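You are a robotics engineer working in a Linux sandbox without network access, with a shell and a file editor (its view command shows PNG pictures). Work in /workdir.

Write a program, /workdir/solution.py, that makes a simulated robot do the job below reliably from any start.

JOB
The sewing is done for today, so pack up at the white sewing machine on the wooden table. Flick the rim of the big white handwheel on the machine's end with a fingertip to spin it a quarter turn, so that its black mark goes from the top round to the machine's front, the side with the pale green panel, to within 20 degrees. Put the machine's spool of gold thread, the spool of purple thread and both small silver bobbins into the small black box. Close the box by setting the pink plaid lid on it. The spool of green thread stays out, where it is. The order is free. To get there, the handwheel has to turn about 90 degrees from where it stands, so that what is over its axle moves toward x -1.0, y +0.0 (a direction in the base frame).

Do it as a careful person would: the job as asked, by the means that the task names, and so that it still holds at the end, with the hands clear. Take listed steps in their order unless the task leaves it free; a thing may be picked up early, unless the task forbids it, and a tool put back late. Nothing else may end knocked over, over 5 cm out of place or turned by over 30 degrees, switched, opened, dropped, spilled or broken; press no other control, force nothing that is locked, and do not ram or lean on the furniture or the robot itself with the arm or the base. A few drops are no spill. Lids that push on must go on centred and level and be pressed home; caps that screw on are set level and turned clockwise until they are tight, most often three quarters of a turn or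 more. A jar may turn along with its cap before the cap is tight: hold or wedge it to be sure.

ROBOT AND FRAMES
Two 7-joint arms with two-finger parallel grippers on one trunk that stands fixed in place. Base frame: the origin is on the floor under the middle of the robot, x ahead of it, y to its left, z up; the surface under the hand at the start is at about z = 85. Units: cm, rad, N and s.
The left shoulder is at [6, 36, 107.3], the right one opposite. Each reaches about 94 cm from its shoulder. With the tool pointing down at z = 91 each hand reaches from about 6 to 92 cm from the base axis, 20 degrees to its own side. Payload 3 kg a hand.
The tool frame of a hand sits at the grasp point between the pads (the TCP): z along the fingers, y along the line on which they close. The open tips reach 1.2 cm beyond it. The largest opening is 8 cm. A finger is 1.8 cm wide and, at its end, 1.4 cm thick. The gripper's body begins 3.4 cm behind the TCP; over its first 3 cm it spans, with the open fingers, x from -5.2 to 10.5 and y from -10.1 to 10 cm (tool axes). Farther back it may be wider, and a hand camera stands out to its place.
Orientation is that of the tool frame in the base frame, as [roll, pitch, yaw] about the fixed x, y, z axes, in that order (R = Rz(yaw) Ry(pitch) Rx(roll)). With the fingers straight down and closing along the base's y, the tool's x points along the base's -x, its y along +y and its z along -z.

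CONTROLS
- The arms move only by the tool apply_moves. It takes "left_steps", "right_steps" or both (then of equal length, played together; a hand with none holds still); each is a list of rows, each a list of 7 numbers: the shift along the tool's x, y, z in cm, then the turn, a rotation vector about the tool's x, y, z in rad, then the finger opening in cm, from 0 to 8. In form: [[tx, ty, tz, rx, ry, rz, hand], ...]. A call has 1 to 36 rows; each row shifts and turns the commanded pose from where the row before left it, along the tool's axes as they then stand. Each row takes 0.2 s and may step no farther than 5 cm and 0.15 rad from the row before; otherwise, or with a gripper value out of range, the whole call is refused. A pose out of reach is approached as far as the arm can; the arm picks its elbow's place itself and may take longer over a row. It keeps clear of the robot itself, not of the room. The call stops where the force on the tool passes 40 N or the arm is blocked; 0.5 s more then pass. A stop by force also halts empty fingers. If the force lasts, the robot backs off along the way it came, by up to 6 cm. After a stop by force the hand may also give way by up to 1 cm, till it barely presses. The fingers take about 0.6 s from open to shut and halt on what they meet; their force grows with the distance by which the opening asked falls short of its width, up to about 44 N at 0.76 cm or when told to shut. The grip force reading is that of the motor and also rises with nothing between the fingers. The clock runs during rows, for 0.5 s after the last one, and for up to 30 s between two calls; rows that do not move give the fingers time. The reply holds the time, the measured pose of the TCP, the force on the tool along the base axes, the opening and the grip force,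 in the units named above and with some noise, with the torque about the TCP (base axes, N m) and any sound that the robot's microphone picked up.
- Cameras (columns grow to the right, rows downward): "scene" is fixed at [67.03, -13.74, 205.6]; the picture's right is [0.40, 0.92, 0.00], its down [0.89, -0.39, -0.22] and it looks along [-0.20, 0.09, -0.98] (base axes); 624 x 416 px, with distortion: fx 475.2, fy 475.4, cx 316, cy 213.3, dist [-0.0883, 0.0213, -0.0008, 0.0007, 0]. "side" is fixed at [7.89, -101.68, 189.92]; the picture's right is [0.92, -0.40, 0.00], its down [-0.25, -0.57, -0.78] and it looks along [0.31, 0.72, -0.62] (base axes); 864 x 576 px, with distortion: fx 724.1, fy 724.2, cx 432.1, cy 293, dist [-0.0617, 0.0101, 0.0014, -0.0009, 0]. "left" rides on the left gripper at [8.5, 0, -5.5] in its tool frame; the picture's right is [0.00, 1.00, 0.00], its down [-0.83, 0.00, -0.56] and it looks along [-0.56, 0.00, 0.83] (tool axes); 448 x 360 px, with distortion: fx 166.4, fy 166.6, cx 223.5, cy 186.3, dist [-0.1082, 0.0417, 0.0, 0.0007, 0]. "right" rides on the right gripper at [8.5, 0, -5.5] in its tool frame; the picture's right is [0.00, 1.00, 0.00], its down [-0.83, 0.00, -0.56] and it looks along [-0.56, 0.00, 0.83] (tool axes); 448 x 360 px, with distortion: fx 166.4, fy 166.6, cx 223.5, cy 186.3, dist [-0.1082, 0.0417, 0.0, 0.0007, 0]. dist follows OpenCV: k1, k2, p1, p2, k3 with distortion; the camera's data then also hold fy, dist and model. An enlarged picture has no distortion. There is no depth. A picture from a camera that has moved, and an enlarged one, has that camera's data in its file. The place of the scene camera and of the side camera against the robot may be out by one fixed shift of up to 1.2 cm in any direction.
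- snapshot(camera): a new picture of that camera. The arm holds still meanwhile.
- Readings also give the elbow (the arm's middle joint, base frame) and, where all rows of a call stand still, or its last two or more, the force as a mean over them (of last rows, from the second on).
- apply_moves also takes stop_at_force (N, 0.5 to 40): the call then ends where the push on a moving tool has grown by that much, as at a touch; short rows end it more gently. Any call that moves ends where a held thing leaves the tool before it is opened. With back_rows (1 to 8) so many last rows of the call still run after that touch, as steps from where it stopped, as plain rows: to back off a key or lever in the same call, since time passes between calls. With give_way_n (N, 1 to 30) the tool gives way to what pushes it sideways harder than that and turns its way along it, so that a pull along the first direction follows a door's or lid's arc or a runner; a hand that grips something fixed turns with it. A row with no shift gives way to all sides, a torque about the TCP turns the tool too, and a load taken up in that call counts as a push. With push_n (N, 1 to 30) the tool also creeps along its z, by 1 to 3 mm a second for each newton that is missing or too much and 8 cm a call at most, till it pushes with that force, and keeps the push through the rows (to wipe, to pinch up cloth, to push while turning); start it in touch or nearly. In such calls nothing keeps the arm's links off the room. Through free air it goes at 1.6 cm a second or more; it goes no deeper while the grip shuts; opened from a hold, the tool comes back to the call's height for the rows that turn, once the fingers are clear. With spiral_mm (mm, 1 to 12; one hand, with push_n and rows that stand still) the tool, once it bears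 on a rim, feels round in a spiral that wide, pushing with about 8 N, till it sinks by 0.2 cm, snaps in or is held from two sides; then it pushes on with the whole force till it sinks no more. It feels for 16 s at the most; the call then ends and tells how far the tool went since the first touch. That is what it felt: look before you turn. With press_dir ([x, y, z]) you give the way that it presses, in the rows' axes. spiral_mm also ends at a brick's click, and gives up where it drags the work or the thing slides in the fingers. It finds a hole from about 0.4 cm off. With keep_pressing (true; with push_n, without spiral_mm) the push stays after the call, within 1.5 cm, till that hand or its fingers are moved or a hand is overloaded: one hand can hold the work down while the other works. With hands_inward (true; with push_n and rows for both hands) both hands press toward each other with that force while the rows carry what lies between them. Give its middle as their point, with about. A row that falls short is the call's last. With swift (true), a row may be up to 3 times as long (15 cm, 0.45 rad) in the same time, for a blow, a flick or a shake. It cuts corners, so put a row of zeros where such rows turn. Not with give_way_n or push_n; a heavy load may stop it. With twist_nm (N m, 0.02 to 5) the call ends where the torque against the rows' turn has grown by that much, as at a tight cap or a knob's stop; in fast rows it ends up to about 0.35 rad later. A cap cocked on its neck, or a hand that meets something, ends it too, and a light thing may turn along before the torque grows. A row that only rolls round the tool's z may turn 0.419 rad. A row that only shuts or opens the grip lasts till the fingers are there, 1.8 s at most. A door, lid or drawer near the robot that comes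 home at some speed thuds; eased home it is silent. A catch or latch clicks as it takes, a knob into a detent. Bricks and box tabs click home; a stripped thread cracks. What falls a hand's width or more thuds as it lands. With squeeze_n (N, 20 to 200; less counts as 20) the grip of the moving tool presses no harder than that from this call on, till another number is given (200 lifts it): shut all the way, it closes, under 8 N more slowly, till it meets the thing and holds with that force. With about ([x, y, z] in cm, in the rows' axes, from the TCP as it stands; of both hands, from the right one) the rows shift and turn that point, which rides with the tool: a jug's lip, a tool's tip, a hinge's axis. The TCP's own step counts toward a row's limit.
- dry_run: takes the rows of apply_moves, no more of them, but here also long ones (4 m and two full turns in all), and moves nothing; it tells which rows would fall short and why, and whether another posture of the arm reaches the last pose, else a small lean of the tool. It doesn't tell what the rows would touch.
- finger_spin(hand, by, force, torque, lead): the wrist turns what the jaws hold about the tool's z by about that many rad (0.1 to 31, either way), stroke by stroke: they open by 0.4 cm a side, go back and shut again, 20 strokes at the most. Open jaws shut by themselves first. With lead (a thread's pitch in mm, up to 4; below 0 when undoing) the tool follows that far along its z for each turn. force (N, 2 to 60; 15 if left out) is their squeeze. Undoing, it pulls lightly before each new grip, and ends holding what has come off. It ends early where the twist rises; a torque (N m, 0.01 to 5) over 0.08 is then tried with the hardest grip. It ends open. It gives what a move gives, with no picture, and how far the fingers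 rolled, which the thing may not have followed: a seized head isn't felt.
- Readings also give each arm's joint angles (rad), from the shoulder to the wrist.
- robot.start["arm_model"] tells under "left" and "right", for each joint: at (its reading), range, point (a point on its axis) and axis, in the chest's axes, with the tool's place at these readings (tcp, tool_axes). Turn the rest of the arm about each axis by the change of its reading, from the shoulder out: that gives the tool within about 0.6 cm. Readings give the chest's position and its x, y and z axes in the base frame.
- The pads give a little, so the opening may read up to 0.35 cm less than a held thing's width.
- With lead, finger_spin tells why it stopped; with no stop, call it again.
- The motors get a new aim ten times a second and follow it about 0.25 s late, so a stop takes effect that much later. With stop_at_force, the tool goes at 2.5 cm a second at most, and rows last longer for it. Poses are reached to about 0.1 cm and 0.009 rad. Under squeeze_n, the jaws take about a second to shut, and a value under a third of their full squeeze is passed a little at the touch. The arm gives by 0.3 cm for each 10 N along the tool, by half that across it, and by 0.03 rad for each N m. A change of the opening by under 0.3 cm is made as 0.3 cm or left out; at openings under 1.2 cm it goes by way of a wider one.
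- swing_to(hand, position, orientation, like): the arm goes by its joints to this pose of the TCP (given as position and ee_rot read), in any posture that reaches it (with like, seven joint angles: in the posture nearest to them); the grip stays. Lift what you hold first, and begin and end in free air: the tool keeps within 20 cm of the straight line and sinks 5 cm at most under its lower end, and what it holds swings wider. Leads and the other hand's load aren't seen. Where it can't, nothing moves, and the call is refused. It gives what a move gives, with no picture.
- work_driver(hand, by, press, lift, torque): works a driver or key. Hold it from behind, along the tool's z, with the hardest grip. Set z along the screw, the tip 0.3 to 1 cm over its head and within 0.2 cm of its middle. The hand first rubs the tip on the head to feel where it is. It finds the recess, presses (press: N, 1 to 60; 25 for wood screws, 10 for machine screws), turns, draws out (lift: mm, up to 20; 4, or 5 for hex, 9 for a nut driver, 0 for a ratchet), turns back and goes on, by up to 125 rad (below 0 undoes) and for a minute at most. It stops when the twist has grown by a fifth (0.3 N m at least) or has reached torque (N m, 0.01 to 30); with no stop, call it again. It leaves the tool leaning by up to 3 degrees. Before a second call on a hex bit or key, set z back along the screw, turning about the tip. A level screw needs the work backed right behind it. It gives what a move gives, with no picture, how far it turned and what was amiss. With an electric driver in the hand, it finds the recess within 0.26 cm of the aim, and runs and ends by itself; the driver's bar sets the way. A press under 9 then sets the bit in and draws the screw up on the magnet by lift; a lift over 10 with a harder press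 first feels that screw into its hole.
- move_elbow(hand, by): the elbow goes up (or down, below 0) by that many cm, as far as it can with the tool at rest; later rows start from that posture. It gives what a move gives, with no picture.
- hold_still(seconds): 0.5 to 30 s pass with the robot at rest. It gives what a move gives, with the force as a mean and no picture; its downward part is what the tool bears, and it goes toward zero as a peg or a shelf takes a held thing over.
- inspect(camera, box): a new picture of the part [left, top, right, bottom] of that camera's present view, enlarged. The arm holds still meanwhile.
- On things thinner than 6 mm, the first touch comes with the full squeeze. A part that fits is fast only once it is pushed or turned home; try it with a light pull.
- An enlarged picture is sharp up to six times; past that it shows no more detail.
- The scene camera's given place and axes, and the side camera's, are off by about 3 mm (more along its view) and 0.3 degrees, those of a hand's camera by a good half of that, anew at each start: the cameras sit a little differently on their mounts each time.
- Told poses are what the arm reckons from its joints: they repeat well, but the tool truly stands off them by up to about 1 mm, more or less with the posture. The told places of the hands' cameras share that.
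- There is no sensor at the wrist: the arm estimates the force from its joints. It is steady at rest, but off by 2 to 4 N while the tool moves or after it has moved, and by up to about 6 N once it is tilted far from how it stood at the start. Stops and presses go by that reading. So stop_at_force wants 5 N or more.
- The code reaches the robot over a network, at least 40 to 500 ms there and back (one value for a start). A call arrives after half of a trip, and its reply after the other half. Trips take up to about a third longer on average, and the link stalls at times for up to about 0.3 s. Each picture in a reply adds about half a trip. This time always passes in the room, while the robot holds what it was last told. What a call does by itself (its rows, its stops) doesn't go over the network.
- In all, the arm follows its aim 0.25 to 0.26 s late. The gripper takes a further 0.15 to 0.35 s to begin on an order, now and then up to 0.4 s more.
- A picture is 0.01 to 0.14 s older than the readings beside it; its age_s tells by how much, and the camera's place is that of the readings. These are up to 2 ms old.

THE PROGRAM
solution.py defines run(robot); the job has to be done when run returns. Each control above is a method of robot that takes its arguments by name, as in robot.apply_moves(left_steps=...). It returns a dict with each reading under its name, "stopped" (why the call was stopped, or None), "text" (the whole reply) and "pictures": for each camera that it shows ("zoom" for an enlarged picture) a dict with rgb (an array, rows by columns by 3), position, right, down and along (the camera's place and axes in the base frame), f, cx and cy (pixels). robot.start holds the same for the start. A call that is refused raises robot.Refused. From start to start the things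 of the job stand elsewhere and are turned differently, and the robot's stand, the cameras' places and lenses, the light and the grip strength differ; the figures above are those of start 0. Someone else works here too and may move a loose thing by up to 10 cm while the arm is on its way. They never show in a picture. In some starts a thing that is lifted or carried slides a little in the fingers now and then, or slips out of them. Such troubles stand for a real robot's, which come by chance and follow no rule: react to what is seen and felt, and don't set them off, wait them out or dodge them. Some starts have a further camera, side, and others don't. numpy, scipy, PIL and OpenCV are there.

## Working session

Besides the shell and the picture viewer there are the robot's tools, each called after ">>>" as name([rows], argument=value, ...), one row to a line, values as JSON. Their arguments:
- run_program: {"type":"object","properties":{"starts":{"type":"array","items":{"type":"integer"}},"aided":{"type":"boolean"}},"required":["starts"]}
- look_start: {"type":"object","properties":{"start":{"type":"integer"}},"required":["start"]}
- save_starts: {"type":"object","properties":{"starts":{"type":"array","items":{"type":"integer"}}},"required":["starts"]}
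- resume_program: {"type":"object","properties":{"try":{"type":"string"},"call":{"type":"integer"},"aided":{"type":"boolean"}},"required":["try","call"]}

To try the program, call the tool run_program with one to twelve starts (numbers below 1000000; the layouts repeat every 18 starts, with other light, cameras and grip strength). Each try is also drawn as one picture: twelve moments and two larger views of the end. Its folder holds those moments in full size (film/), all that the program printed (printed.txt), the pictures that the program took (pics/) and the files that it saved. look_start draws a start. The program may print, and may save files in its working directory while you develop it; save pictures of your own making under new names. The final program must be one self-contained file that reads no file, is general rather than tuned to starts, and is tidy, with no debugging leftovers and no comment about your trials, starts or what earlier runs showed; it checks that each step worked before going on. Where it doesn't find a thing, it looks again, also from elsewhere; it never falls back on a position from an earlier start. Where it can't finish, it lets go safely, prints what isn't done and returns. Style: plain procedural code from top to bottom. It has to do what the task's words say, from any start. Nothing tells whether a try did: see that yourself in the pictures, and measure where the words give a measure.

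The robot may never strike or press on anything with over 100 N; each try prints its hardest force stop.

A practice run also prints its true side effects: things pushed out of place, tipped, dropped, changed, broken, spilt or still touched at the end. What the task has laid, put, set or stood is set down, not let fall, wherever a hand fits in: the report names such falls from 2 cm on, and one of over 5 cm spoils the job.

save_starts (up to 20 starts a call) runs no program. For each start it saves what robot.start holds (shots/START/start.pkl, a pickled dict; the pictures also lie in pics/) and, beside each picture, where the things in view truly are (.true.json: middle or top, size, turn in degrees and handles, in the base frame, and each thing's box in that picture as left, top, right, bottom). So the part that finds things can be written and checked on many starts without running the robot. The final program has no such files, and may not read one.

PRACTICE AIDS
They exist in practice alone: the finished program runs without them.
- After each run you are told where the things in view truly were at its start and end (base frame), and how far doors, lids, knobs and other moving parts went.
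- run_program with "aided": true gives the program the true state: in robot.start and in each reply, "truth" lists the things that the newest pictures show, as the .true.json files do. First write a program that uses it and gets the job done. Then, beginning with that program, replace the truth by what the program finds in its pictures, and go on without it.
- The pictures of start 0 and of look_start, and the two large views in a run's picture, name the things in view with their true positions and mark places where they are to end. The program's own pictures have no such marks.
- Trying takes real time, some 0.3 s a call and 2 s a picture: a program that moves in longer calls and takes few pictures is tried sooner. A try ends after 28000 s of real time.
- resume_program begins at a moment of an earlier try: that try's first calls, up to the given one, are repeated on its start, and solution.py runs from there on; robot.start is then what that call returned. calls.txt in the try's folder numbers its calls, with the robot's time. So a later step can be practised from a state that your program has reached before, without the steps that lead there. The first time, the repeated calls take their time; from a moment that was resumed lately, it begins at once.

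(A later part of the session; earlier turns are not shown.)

```bash
cd /workdir && cat src/5_job.py
```

```text
# ---------------------------------------------------------------- the handwheel

def wheel_pose(ahead, up, back=0.0):
    """The right hand, level and open, with its lower fingertip so far past the wheel's front and over its axle."""
    return make_pose(job["wheel"] + [ahead - 4.45, -WHEEL_HALF_WIDTH - back, 4.68 + up], 0, [0, np.pi / 2])


def flick(half, depth):
    """Brush one fingertip down the front of the rim, from half over the axle to half under it."""
    ends = depth + max(abs(half) - 0.7, 0) ** 2 / 12.5
    clear = ends - 0.8
    if move("right", wheel_pose(clear, half, 4), wheel_pose(clear, half)):
        move("right", wheel_pose(ends, half), wheel_pose(depth, 0), wheel_pose(ends, -half),
             wheel_pose(clear, -half), step=4.7)
    up = job["aim"]["right"][2] - wheel_pose(0, 0)[2]
    move("right", wheel_pose(clear - 0.3, up), wheel_pose(clear - 0.3, up, 5))


def spin_wheel():
    """Flick the wheel till its mark stands at the front. True if it does."""
    job["opening"]["right"], depth, before, missed = 8.0, 0.06, None, 0
    for _ in range(10):
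        angle = see_wheel() if travel("right", wheel_pose(2.5 - missed % 3, 0, 11 + missed % 3)) else None
        if angle is None:
            missed += 1
            continue
        missing = wrap(np.pi / 2 - angle)
        if abs(missing) < np.radians(9):
            return True
        if before is not None and abs(wrap(angle - before)) < 0.25 * min(abs(missing), 1):
            depth = min(depth + 0.15, 0.6)
        flick(4.5 * np.sign(missing) if abs(missing) > 1.15 else WHEEL_RADIUS * missing / 2, depth)
        before = angle
    return False


# ---------------------------------------------------------------- taking and setting down

def slant_of(thing, pose):
    """How far the fingertips in this pose lean away from the camera against the thing's own axis."""
    across, _, along = frame_of(thing)[:, 2] @ tool_axes(pose)
    return wrap(np.arctan2(across, along), np.pi)


def grip_pose(thing, yaw, lean):
    """The pose in which the fingers hold a thing; the tips lean away from the camera by lean."""
    kind, axis = thing["kind"], frame_of(thing)[:, 2]
    if kind == "lid":
        return make_pose(thing["at"] + axis * HANG[kind], yaw, thing["lean"] + lean * heading(yaw))
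    pose = make_pose(middle_of(thing), yaw, lean * heading(yaw))
    lowest = pose[2] - half_height(kind, frame_of(thing))
    if kind == "spool":
        upper_end = -np.sign(axis @ tool_axes(pose)[:, 2]) * axis
        pose = shifted(pose, upper_end * (HANG[kind] - SIZE[kind][2] / 2 - 0.9 * abs(slant_of(thing, pose))))
    lift = lowest + 0.2 + TIP * np.cos(lean) + FINGER_HALF_WIDTH[0] * abs(np.sin(lean)) - pose[2]
    return shifted(pose, max(lift, 0) * np.r_[-pose[4:], 1])


def failed_yaws(thing):
    """The yaws with which a hand has tried in vain to take something at this thing's place."""
    return [yaw for place, yaw in job["failures"] if np.linalg.norm((place - middle_of(thing))[:2]) < 2]


def grip_ways(hand, thing, most_slant):
    """Runs of three poses to look at a thing from, to stand ready and to grip it, the squarest grips first."""
    if thing["kind"] == "lid":
        yaws = yaws_for(hand, thing["yaw"], np.pi)
    elif np.linalg.norm(thing["lean"]) > SQUARE:
        yaws = yaws_for(hand, np.arctan2(*thing["lean"][::-1]), np.pi)
    else:
        yaws = yaws_for(hand, 0, np.pi / 12)

    def cost(grip):
        failed = sum(abs(wrap(grip[3] - yaw, np.pi)) < 0.6 for yaw in failed_yaws(thing))
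        return round(abs(slant_of(thing, grip)), 2) + failed

    for grip in sorted((grip_pose(thing, yaw, lean) for lean in LEANS for yaw in yaws), key=cost):
        if abs(slant_of(thing, grip)) <= most_slant:
            back = UP if on_machine(thing) else -tool_axes(grip)[:, 2]
            far = max((HOVER - grip[2]) / back[2], 9)
            yield [shifted(grip, back * far), shifted(grip, back * 4), grip]


def way_to_grip(hand, thing, most_slant=np.pi):
    return choose_way(hand, grip_ways(hand, thing, most_slant), OPENING[thing["kind"]], thing)


def holds(hand, kind):
    if kind == "lid":
        return in_hand(hand, kind) is not None
    return abs(grip_width(hand) - SIZE[kind][0] + 0.1) < 0.35


def let_go(hand, kind):
    set_fingers(hand, OPENING[kind])


def approach(hand, thing, most_slant):
    """Bring the open fingers right over a thing, looking at it on the way. Returns the way to it, or None."""
    job["opening"][hand], stage = OPENING[thing["kind"]], 0
    for _ in range(8):
        way = way_to_grip(hand, thing, most_slant)
        if way is None or thing["thread"] == "green":
            break
        miss = way[max(stage - 1, 0)] - job["aim"][hand]
        if stage and (np.linalg.norm(miss[:3]) > 1.2 or np.linalg.norm(miss[3:]) > 0.3):
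            stage = 0
            rise(hand, way[0][2])
        if stage == 2:
            return way if thing["thread"] or thing["kind"] != "spool" else None
        if not (move(hand, way[1]) if stage else travel(hand, way[0])) or not look_again(hand, thing):
            break
        stage += 1
    rise(hand, max(HOVER, thing["at"][2] + 12))
    return None


def close_fingers(hand, kind):
    """Close the fingers on a thing. The soft lid is only just touched, since it has to keep its width."""
    if kind != "lid":
        set_fingers(hand, 0.0)
        return holds(hand, kind)
    for opening in (6.7, 6.72, 6.75, 6.78):
        set_fingers(hand, 7.1)
        set_fingers(hand, opening)
        job["reply"] = job["robot"].hold_still(seconds=1.0)
        if grip_width(hand) > 6.65:
            return True
        print("   lid width", grip_width(hand))  #DEV
        let_go(hand, kind)
    return False


def take(hand, thing, most_slant):
    """Grip a thing and lift it. True if the hand then holds it."""
    kind, way = thing["kind"], approach(hand, thing, most_slant)
    if way is None:
        return False
    if move(hand, way[1]):
        feel_toward(hand, way[2])
    grip = job["aim"][hand]
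    if np.linalg.norm(grip[:3] - way[2][:3]) < 0.6 and close_fingers(hand, kind):
        trace("gripped yaw %.1f slant %.2f" % (way[2][3], slant_of(thing, way[2])), hand, kind)  #DEV
        job["held"] = dict(thing, slant=slant_of(thing, way[2]), grip=(grip[:3] - middle_of(thing)) @ tool_axes(grip))
        forget(thing)
        move(hand, way[1], step=2.0)
        move(hand, way[0])
        trace("lifted", hand, kind)  #DEV
        if holds(hand, kind):
            inject(hand, kind, "lifted")  #DEV
            return True
    trace("take failed", hand, kind)  #DEV
    let_go(hand, kind)
    move(hand, way[0])
    return False


def ways_to_set_aside(hand):
    """Runs of three poses that stand the held thing on a free spot which both hands reach, as upright as can be."""
    held, pose = job["held"], job["aim"][hand]
    half = SIZE[held["kind"]][0] / 2
    spots = grid(np.arange(half - 44, -22 - half, 2) + job["wheel"][0], np.arange(-24, 25, 3), [TABLE])
    spots = sorted(spots[distance_to_things(spots + UP) > half + 4.5], key=lambda spot: (
        np.linalg.norm(spot[:2] - pose[:2]) + 40 * max(0.7, *[strain(either, spot) for either in HANDS])))
    for lean in dict.fromkeys(np.clip(held["slant"], -0.7, [0.6, 0.5, 0.4, 0.3, 0])):
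        height = half_height(held["kind"], turn([0, held["slant"] - lean, 0]))
        for spot in spots:
            end = make_pose(spot + UP * height, pose[3], lean * heading(pose[3]))
            end = shifted(end, tool_axes(end) @ held["grip"])
            yield [shifted(end, UP * 9), shifted(end, UP * 2.5), end]


def set_aside(hand):
    """Stand whatever the hand holds on the table and open the fingers."""
    held, kind = job["held"], job["held"]["kind"]
    for _ in range(3):
        way = rise(hand) and holds(hand, kind) and choose_way(hand, ways_to_set_aside(hand), OPENING[kind])
        if way and travel(hand, way[0]) and holds(hand, kind) and move(hand, way[1]):
            feel_toward(hand, way[2])
            trace("set aside", hand, kind)  #DEV
            middle = way[2][:3] - tool_axes(way[2]) @ held["grip"]
            standing = make_thing(kind, np.r_[middle[:2], TABLE], turn(UP * way[2][3]))
            job["things"].append(dict(standing, thread=held["thread"]))
            break
    else:
        if holds(hand, kind):
            feel_toward(hand, at_height(job["aim"][hand], TABLE + HANG[kind]))
    let_go(hand, kind)
    rise(hand)


def ways_to_drag(hand, thing):
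    """Runs of poses that press on a thing and slide it toward the table's middle, where the fingers get round it."""
    kind, middle = thing["kind"], middle_of(thing)
    rim = middle + border(SIZE[kind][:2] / 2, 16)[0] @ frame_of(thing).T
    shifts = [np.r_[length * heading(angle), 0] for length in (3, 5) for angle in np.arange(12) * np.pi / 6]

    def room(points):
        return min(distance_to_things(points, thing).min(), distance_to_machine(points).min(),
                   points[:, 0].min() - job["wheel"][0] - TABLE_EDGE, 1.0)

    for shift in sorted(shifts, key=lambda shift: np.linalg.norm((middle + shift)[:2] - [job["wheel"][0] - 35, 5])):
        moved = dict(thing, at=thing["at"] + shift)
        if (room(np.vstack([rim + shift * part for part in (0.3, 0.6, 1)])) > room(rim) - 0.2
                and choose_way(hand, grip_ways(hand, moved, 0.9), OPENING[kind] + 1.5, thing)):
            for yaw in yaws_for(hand, 0, np.pi / 4):
                top = make_pose(middle + UP * (half_height(kind, frame_of(thing)) + TIP), yaw)
                yield [at_height(top, max(HOVER, top[2] + 6)), shifted(top, UP * 3), top, shifted(top, shift)]


def drag_clear(hand, thing):
    """Slide a thing away from whatever keeps the fingers from it. True if the hand has a way to try that."""
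    job["opening"][hand], way = 0.0, choose_way(hand, ways_to_drag(hand, thing), 0.0, thing)
    if way is None or not travel(hand, way[0]):
        return False
    if move(hand, way[1]) and not feel_toward(hand, shifted(way[2], -0.6 * UP), 5.0):
        trace("pressed", hand, thing["kind"])  #DEV
        move(hand, at_height(way[3], job["aim"][hand][2]), step=0.5, push_n=6.0)
        trace("dragged", hand, thing["kind"])  #DEV
        thing["at"] = thing["at"] + (way[3] - way[2])[:3]
    job["failures"] = []
    rise(hand)
    return True


def to_fetch(kind):
    """The known things of a kind that belong in or on the box, the surest and nearest first."""
    things = [thing for thing in things_of(kind) if thing["thread"] != "green"] if things_of("box") else []
    return sorted(things, key=lambda thing: (len(failed_yaws(thing)) // 3, not thing["thread"], thing["at"][0]))


def locate(kind):
    """A thing of this kind to fetch, searched for if none is known, or None."""
    if not to_fetch(kind):
        search()
    if not to_fetch(kind) and kind == "spool":
        for hand in HANDS:
            park(hand)
        job["things"] += filter(None, [find_gold_on_pin()])
    return next(iter(to_fetch(kind)), None)


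def direct_hands(thing):
    """The hands that can take a thing squarely and bring it to the box, the handiest first."""
    box = things_of("box")[0]
    limit = max(1, min(strain(hand, box["at"]) for hand in HANDS))
    return [hand for hand in hands_for(thing["at"], box["at"])
            if strain(hand, thing["at"]) <= 1 and strain(hand, box["at"]) <= limit
            and box_view(hand, box, thing["kind"]) and way_to_grip(hand, thing, SQUARE)]


def fetch(kind):
    """Get a thing of this kind into an upright hand that also reaches the box. Returns the hand, or None."""
    unseen = 0
    for _ in range(12):
        thing = locate(kind)
        if thing is None:
            unseen += 1
            if unseen == len(SURVEY_POSES):
                break
            continue
        failures, direct = len(failed_yaws(thing)), direct_hands(thing)
        hands = direct or [hand for hand in hands_for(thing["at"]) if way_to_grip(hand, thing)]
        if (failures > 2 or not hands) and not on_machine(thing):
            if any(drag_clear(hand, thing) for hand in hands_for(thing["at"])):
                continue
        if not hands:
            print("   no way to reach", kind, thing["at"])  #DEV
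            forget(thing)
            continue
        hand = hands[failures // 2 % len(hands)]
        if not take(hand, thing, SQUARE if direct else np.pi):
            job["failures"].append((middle_of(thing), job["aim"][hand][3]))
        elif direct:
            return hand
        else:
            set_aside(hand)
    return None


# ---------------------------------------------------------------- filling the box

def box_view(hand, box, kind):
    """Poses from where the hand looks into the box down into it, turned for putting this kind there, or None."""
    ways = []
    for yaw in yaws_for(hand, box["yaw"] + (0 if kind in ("lid", "fingers") else np.pi / 2), np.pi):
        low = make_pose(box["at"] + UP * 2.0, yaw)
        ways.append([shifted(at_height(low, 103), np.r_[heading(yaw) * 7, 0]), at_height(low, 95), low])
    return choose_way(hand, ways, 2.0, box)


def look_into_box(hand, kind):
    """Go to the box and see where it stands and what is in it. Returns the box, or None."""
    for _ in range(6):
        if not things_of("box"):
            search([hand])
            continue
        box = things_of("box")[0]
        view = box_view(hand, box, kind)
        if view is None or not travel(hand, view[0]):
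            return None
        place, yaw = box["at"], box["yaw"]
        if look_again(hand, box) and np.linalg.norm(box["at"] - place) < 1 and abs(box["yaw"] - yaw) < 0.2:
            return box
    return None


def contents_along(side):
    """The box's contents as rows of place along and across the box (from its other end if side is -1), radius and top."""
    rows = [[*side * item["at"][:2], SIZE[item["kind"]][0] / 2, BOX_FLOOR + SIZE[item["kind"]][2]]
            for item in job["contents"]]
    return np.reshape(rows, (-1, 4))


def bobbin_side():
    """1 if the bobbins stand toward the box's forward end, else -1."""
    return 1 if sum(item["at"][0] for item in job["contents"] if item["kind"] == "bobbin") >= 0 else -1


def spot_margins(spots, kind, contents):
    """How much room a thing and the fingers round it have at spots of place, twist and height in the box."""
    radius, place = SIZE[kind][0] / 2, spots[:, :2]
    margin = (BOX_INSIDE - radius - np.abs(place)).min(axis=1)
    tips = spots[:, 3] - TIP
    along, across = heading(spots[:, 2]).T, heading(spots[:, 2] + np.pi / 2).T
    inner = radius + 0.15
    for level, item in [(RIM, None)] + [(item[3], item) for item in contents]:
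        thick = np.interp(level - tips, FINGER_FROM_TIP, FINGER_THICKNESS)
        half = np.interp(level - tips, FINGER_FROM_TIP, FINGER_HALF_WIDTH)
        if item is None:
            reach = np.abs(place) + np.abs(along) * (inner + thick)[:, None] + np.abs(across) * half[:, None]
            room = (BOX_INSIDE - reach).min(axis=1)
        else:
            apart = item[:2] - place
            margin = np.minimum(margin, np.linalg.norm(apart, axis=1) - item[2] - radius)
            room = np.hypot(np.maximum(np.abs((apart * along).sum(axis=1)) - inner - thick, 0),
                            np.maximum(np.abs((apart * across).sum(axis=1)) - half, 0)) - item[2]
        margin = np.where(tips > level + 0.15, margin, np.minimum(margin, room))
    return margin


def plan_spot(kind, contents):
    """Where to lower a thing into the box, and where to slide it to there; the bobbins' end lies ahead."""
    lowest = max(BOX_FLOOR + 0.1 + HANG[kind], RIM + 0.25 - 3.4)
    spots = grid(np.arange(-2.8, 2.81, 0.1), np.arange(-1.6, 1.61, 0.1), [-0.15, 0, 0.15],
                 lowest + np.array([0, 0.8, 1.5]))
    margin = spot_margins(spots, kind, contents)
    cost = 0.12 * (spots[:, 3] - lowest) + 0.2 * np.abs(spots[:, 2])
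    if kind == "bobbin":
        cost += 0.1 * np.abs(np.abs(spots[:, 1]) - 1.2) + 0.03 * np.abs(spots[:, 0] - 0.1)
    elif (contents[:, 2] > 1.2).sum() == 0:
        tucked = np.argmax(np.where(spots[:, 3] == lowest, np.minimum(margin, 0.05) * 10, -99)
                           + 0.5 * spots[:, 0] + np.abs(spots[:, 1]) - 5 * np.abs(spots[:, 2]))
        best = np.argmax(np.minimum(margin, 0.5) - 5 * cost - 0.1 * np.linalg.norm(spots - spots[tucked], axis=1))
        return spots[best], spots[tucked]
    best = np.argmax(np.minimum(margin, 0.35) - cost)
    if margin[best] < 0.2: print("   spot", kind, spots[best].round(2), "margin", margin[best].round(2))  #DEV
    return spots[best], spots[best]


def stow(hand, kind):
    """Set the held thing down in the box. True if the box then holds one such thing more."""
    box = look_into_box(hand, kind)
    held = in_hand(hand, kind) if box and holds(hand, kind) else None
    if held is None or abs(held["at"][0]) > 0.6 or abs(held["axes"][0, 2]) > 0.15:
        return False
    count, side = packed(kind), bobbin_side()
    hand_yaw = job["aim"][hand][3] + wrap(box["yaw"] + np.pi / 2 - job["aim"][hand][3], np.pi)
    slid = np.r_[heading(hand_yaw) * held["at"][0], max(held["at"][2] - HANG[kind] - 0.1, 0)]
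    lowered, tucked = [make_pose(box["at"] + turn(UP * box["yaw"]) @ [*side * spot[:2], spot[3] - TABLE] + slid,
                                 hand_yaw + spot[2]) for spot in plan_spot(kind, contents_along(side))]
    above = shifted(lowered, UP * (RIM + 1.5 - BOX_FLOOR))
    if not (move(hand, at_height(above, HOVER), above) and holds(hand, kind) and box_in_place(hand, box)):
        return False
    if not feel_toward(hand, lowered) and job["aim"][hand][2] > lowered[2] + 0.9:
        trace("blocked", hand, kind)  #DEV
        return False
    trace("down", hand, kind)  #DEV
    if not box_in_place(hand, box):
        return False
    move(hand, at_height(tucked, job["aim"][hand][2]), step=0.5)
    set_fingers(hand, SIZE[kind][0] + 0.3)
    rise(hand, 96)
    let_go(hand, kind)
    return look_into_box(hand, kind) is not None and packed(kind) > count


def push_bobbins_to_end():
    """Make room for the spools: the shut fingers push the bobbins to one end of the box."""
    for _ in range(3):
        if not things_of("box") or packed("spool") or not packed("bobbin"):
            return
        hand = hands_for(things_of("box")[0]["at"])[0]
        job["opening"][hand] = 0.0
        box = look_into_box(hand, "fingers")
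        last = min(contents_along(bobbin_side())[:, 0], default=3)
        if box is None or not -0.8 < last < 2.6:
            return
        hand_yaw = job["aim"][hand][3] + wrap(box["yaw"] - job["aim"][hand][3], np.pi)
        start, end, back = [make_pose(box["at"] + np.r_[heading(box["yaw"]) * bobbin_side() * along, 2.05], hand_yaw)
                            for along in (max(last - 2.4, -2.85), 1.08, 0.7)]
        if (move(hand, at_height(start, HOVER), at_height(start, RIM + 2)) and box_in_place(hand, box)
                and feel_toward(hand, start)):
            feel_toward(hand, end)
            move(hand, back)
        rise(hand, 96)


def pack(kind):
    """Put the two bobbins or the two spools into the box. True if they are in it."""
    for _ in range(7):
        if packed(kind) >= 2:
            break
        if kind == "spool":
            push_bobbins_to_end()
        hand = fetch(kind)
        if hand is None:
            if things_of("box"):
                look_into_box(hands_for(things_of("box")[0]["at"])[0], kind)
            break
        if not any(rise(hand) and holds(hand, kind) and stow(hand, kind) for _ in range(2)):
            set_aside(hand)
            look_into_box(hand, kind)
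    return packed(kind) >= 2


# ---------------------------------------------------------------- closing the box

def lid_pose(box, yaw, held, offset, height, tilt):
    """The hand's pose that puts the lid's lower edge at this height, offset and tilted toward one corner."""
    frame = turn(UP * yaw)
    axes = lean_axes((frame @ [-0.07 * tilt, -0.10 * tilt, 0])[:2]) @ frame @ held["axes"].T
    return pose_of(box["at"] + frame @ [offset, offset, height - TABLE] - axes @ held["at"], axes, yaw)


def set_lid(hand):
    """Hook the held lid over one corner of the box, then level it, lower it and let go. True if it was let go."""
    box = look_into_box(hand, "lid")
    held = in_hand(hand, "lid")
    if box is None or held is None:
        return False
    yaw = job["aim"][hand][3] + wrap(box["yaw"] - job["aim"][hand][3], np.pi)
    above = lid_pose(box, yaw, held, 0.4, RIM + 1.8, 1)
    held = in_hand(hand, "lid") if move(hand, at_height(above, HOVER), above) and box_in_place(hand, box) else None
    if held is None:
        return False
    trace("over", hand, "lid")  #DEV
    for offset, height, tilt in ((0.4, RIM, 1), (-0.3, RIM, 1), (-0.35, RIM - 0.2, 0.15), (-0.35, RIM - 0.6, 0)):
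        move(hand, lid_pose(box, yaw, held, offset, height, tilt), step=0.25)
    trace("level", hand, "lid")  #DEV
    goal = lid_pose(box, yaw, held, -0.3, SEATED_LID, 0)
    for _ in range(3):
        touched = not feel_toward(hand, goal)
        trace("seat", hand, "lid")  #DEV
        held, pose = in_hand(hand, "lid"), measured(hand)
        gap = 0 if held is None else (pose[:3] + tool_axes(pose) @ held["at"])[2] - SEATED_LID
        if touched or gap < 0.3:
            break
        goal = shifted(goal, -UP * gap)
    if gap > 0.5 or not box_in_place(hand, box, 0.8):
        return False
    let_go(hand, "lid")
    rise(hand)
    return True


def close_box():
    """Put the lid on the box. True if it is seen to sit there."""
    for _ in range(4):
        hand = fetch("lid")
        if hand is None:
            return False
        if not any(rise(hand) and set_lid(hand) for _ in range(2)):
            set_aside(hand)
        elif lid_is_on(hand, things_of("box")[0]):
            return True
    return False


# ---------------------------------------------------------------- the job

def do_job(done):
    """Do the steps one after another and note in done which of them were seen to work."""
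    for hand in HANDS:
        set_fingers(hand, 8.0)
        if not calibrate(hand):
            move(hand, shifted(job["aim"][hand], [-5, 0, 0]) + [0, 0, 0, 0, 0.3, 0])
            calibrate(hand)
    gold = find_gold_on_pin()
    if gold is None:
        return
    job["things"], job["wheel"] = [gold], gold["at"] - SPOOL_PIN
    search()
    done["wheel"] = spin_wheel()
    for kind in ("bobbin", "spool") * 2:
        done[kind] = done[kind] or pack(kind)
    done["lid"] = close_box()
    for hand in HANDS:
        park(hand)


def run(robot):
    start = robot.start
    job.update({"robot": robot, "reply": start, "arm_model": start["arm_model"], "chest": np.array(start["chest position"]),
                "first posture": {hand: list(start[hand + "_joint angles"]) for hand in HANDS},
                "aim": {hand: np.zeros(6) for hand in HANDS}, "opening": {hand: 8.0 for hand in HANDS},
                "settled": True, "things": [], "contents": [], "failures": [], "searches": 0})
    job["aim"] = {hand: measured(hand) for hand in HANDS}
    job["lens"] = {hand: lens_of(hand) for hand in HANDS}
    done = dict.fromkeys(STEPS, False)
    do_job(done)
    missing = [text for step, text in STEPS.items() if not done[step]]
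    print("Not done: " + "; ".join(missing) + "." if missing else "All done.")
```

```bash
cd /workdir && cat src/9_dev.py; ls; ls dev runs
```

```text
import pickle, sys
LOG=[]
NAMES={'black pin box':'box','plaid box lid':'lid','bobbin':'bobbin','gold topstitching thread':'spool','thread spool':'spool'}
def truths(kind=None):
    return [dict(kind=NAMES[t['name']],at=np.array([*t['centre'][:2],t['foot_top_z'][0]]),yaw=np.radians(t['yaw']),tilt=t['tilt'],centre=np.array(t['centre'])) for t in job['reply'].get('truth') or [] if t['name'] in NAMES and kind in (None,NAMES[t['name']])]
def log_picture(hand,point,reply):
    r=job['reply']; pose=measured(hand); p=dict(reply['pictures']['zoom']); r['truth']=reply.get('truth')
    LOG.append(dict(tag=sys._getframe(2).f_code.co_name,hand=hand,pic=p,pose=pose,width=grip_width(hand),truth=r.get('truth'),point=point,time=r['time'],position=pose[:3]+tool_axes(pose)@job['lens'][hand]['mount']))
def log_search():
    T=[t for l in LOG[-8:] for t in (l['truth'] or []) if t['name'] in NAMES]
    def err(th): return min([np.linalg.norm(th['at'][:2]-t['centre'][:2]) for t in T]+[99])
    print('   SEARCH t',job['reply']['time'],'#%d'%len(LOG),' '.join('%s(%.0f,%.0f|%.2f%s)'%(t['thread'] or t['kind'],*t['at'][:2],t['score'],' ERR %.1f'%err(t) if T and err(t)>0.7 and t['thread']!='green' and t['at'][2]<100 else '') for t in job['things']))
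def log_seen(thing,seen):
    T=truths(seen['kind']); e=min([np.linalg.norm(t['centre']-middle_of(seen)) for t in T]+[99]) if T else 0
    if np.linalg.norm(thing['at']-seen['at'])>1 or e>0.35 or thing['thread']!=seen['thread'] or seen['lean'].any(): print('   seen',seen['thread'] or seen['kind'],'lean',seen['lean'].round(2),thing['at'].round(1),'->',seen['at'].round(1),'score %.2f err %.2f'%(seen['score'],e),'t',job['reply']['time'],'#%d'%(len(LOG)-1))
def log_held(hand,kind,place,frame,score):
    c=place+frame[:,2]*SIZE[kind][2]/2; T=truths(kind); e=min([np.linalg.norm(t['centre']-c) for t in T]+[99]) if T else 0; p=measured(hand); rel=(place-p[:3])@tool_axes(p)-UP*HANG[kind]
    if e>0.35 or score<0.45 or np.linalg.norm(rel)>0.4: print('   held',kind,'rel',rel.round(2),'tilt %.2f score %.2f err %.2f'%(np.arccos(frame[2,2]),score,e),'t',job['reply']['time'],'#%d'%(len(LOG)-1))
def log_wall(box,score):
    T=truths('box'); e=np.linalg.norm(T[0]['at']-box['at']) if T else 0
    if score<0.36 or e>0.5: print('   wall score %.2f box err %.2f'%(score,e),'t',job['reply']['time'],'#%d'%(len(LOG)-1))
def log_wheel(place,score,mark):
    T=[t for t in job['reply'].get('truth') or [] if t['name']=='handwheel']
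    print('   wheel %.0f (%d) score %.2f'%(np.degrees(np.angle(mark.sum())),len(mark),score),'moved',(place-job['wheel']).round(1),*(('err',(place-T[0]['centre']).round(2),T[0]['now']) if T else ()))
def trace(tag,hand,kind):
    p=measured(hand); c=truths(kind); stop=(job['reply']['stopped'] or '')[:60]
    if not c:
        if stop or tag in('blocked','take failed','set aside'): print('  ',tag,hand[0],kind,'w',grip_width(hand),'at',p[:3].round(1),'t',job['reply']['time'],stop)
        return
    t=min(c,key=lambda t:np.linalg.norm(t['centre']-p[:3])); rel=tool_axes(p).T@(t['centre']-p[:3]); last=job.get('rel'); job['rel']=rel
    quiet=(tag in('lifted','down','over','level','seat') and last is not None and np.linalg.norm(rel-last)<0.3) or (tag.endswith('0.00') and np.hypot(*rel[:2])<0.3)
    if stop or not quiet: print('  ',tag,hand[0],kind,'rel',rel.round(1),'tilt',t['tilt'],'w',grip_width(hand),'at',p[:3].round(1),'t',job['reply']['time'],stop)
FAULTS={}
def inject(hand,kind,when):
    if not FAULTS.get(kind): return
    mode=FAULTS[kind].pop(0)
    if mode is None: return
    rng=job.setdefault('rng',np.random.default_rng(int(job['robot'].start['pictures']['left']['rgb'].sum())))
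    W=job['wheel']; box=things_of('box')[0]; rise(hand)
    for _ in range(80):
        at={'table':np.r_[W[0]+rng.uniform(-38,-26),rng.uniform(-15,15),85],'edge':np.r_[W[0]-rng.uniform(20.5,22.5),W[1]-rng.uniform(5,16),85],
            'board':np.r_[W[0]-rng.uniform(15,19),W[1]-rng.uniform(8,18),86.6],'box':box['at']+np.r_[rng.uniform(-1,1,2)*[2,2],0]+UP*3,
            'rim':box['at']+np.r_[rng.uniform(2.5,5.5)*heading(rng.uniform(0,6.3)),0]+UP*3,
            'near':box['at']+np.r_[rng.uniform(4,9.5)*heading(rng.uniform(0,6.3)),0]}[mode]
        gap=distance_to_things(at[None]+UP)[0]-SIZE[kind][1]/2
        if mode in('table','edge','board') and gap<3 or mode=='near' and not 0.3<gap<1.2: continue
        l=-rng.uniform(0.6,1.0)*(kind=='spool')*(mode!='box' or 0.7)*(mode!='board' or rng.random()<.5); yaw=job['aim'][hand][3]+rng.uniform(-1.5,1.5)
        if mode=='near' and kind=='lid': yaw=yaws_for(hand,np.arctan2(*(at-box['at'])[1::-1])+np.pi/2,np.pi)[0]
        p=make_pose(at+UP*(HANG[kind]+(0.3 if mode=='near' else 3)),yaw,l*heading(yaw))
        if mode=='near' and kind=='lid' and distance_to_things(at+UP+border(SIZE[kind][:2]/2,16)[0]@turn(UP*yaw).T).min()<0.3: continue
        if mode=='near' and kind=='lid': p[2]+=2.0
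        if (mode=='near' or choose_way(hand,[[at_height(p,101),p]],4.0,None,0.3)) and travel(hand,at_height(p,101)):
            feel_toward(hand,p); break
    set_fingers(hand,8.0 if kind=='lid' else 4.5); job['reply']=job['robot'].hold_still(seconds=1.5)
    move(hand,make_pose(np.r_[job['aim'][hand][:2],103],job['aim'][hand][3])); set_fingers(hand,0.0)
    look(hand,np.r_[job['aim'][hand][:2],85],16)
    T=sorted(truths(kind),key=lambda t:np.linalg.norm(t['centre']-job['aim'][hand][:3]))
    print('   INJECT',kind,mode,p[:3].round(1),'now',T and (T[0]['centre'].tolist(),T[0]['tilt']),'#%d'%(len(LOG)-1))
MOVES=[]
class Spy:
    def __init__(s,r): s.r=r
    def __getattr__(s,n):
        f=getattr(s.r,n)
        if n not in('apply_moves','swing_to','move_elbow'): return f
        def g(**k):
            r=f(**k); MOVES.append(dict({a:b for a,b in r.items() if a not in('pictures','text')},call=n,args=k,who=[sys._getframe(i).f_code.co_name for i in (2,3)])); return r
        return g
real_run=run
def run(robot):
    try: real_run(Spy(robot))
    finally: print('t',job['reply']['time'],[(c['kind'][0],*c['at'][:2].round(1).tolist()) for c in job['contents']]); pickle.dump(dict(log=LOG,moves=MOVES,lens=job['lens'],wheel=job.get('wheel'),start={k:v for k,v in robot.start.items() if k!='pictures'}),open('log.pkl','wb'))
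build.sh
dev
dump.py
logsheet.py
mont.py
pics
runs
sheet.py
shots
solution.py
src
start0
v
dev:
aided_v1.py
base.py
cal.pkl
camerr.pkl
e1.py
e2.py
e3.py
e4.py
e5.py
e6.py
e7.py
e8.py
e9.py
e_close.py
e_col.py
e_fall.py
e_gold.py
e_held.py
e_survey.py
ev_close.py
ev_held.py
ev_survey.py
g.py
h.py
joint.py
joint2.py
mont.py
p1_motion.py
p2_truth.py
p3_first.py
p3_job.py
p4_devrun.py
proto.py
scatter.py
slips.py
src_v023
t.py
t1.py
t2.py
t3.py
t4.py
t5.py
t6.py
v1_core.py
v2_find.py
wb.py

runs:
002_start0
003_start0
004_start0
005_start0
006_start0
007_start0
008_start0
009_start0
010_start2
011_start9
012_start7
013_start10
013_start2
014_start10
014_start17
014_start2
014_start6
015_start17
016_start0
016_start2
016_start7
017_start0
018_start0
018_start2
018_start7
019_start21
019_start22
019_start23
019_start24
019_start26
019_start31
020_start0
020_start22
021_start0
021_start22
022_start0
022_start14
022_start22
022_start3
023_start1
023_start11
023_start12
023_start13
023_start15
023_start16
023_start22
023_start5
023_start8
024_start37
024_start40
024_start45
024_start47
025_start36
025_start39
025_start43
```

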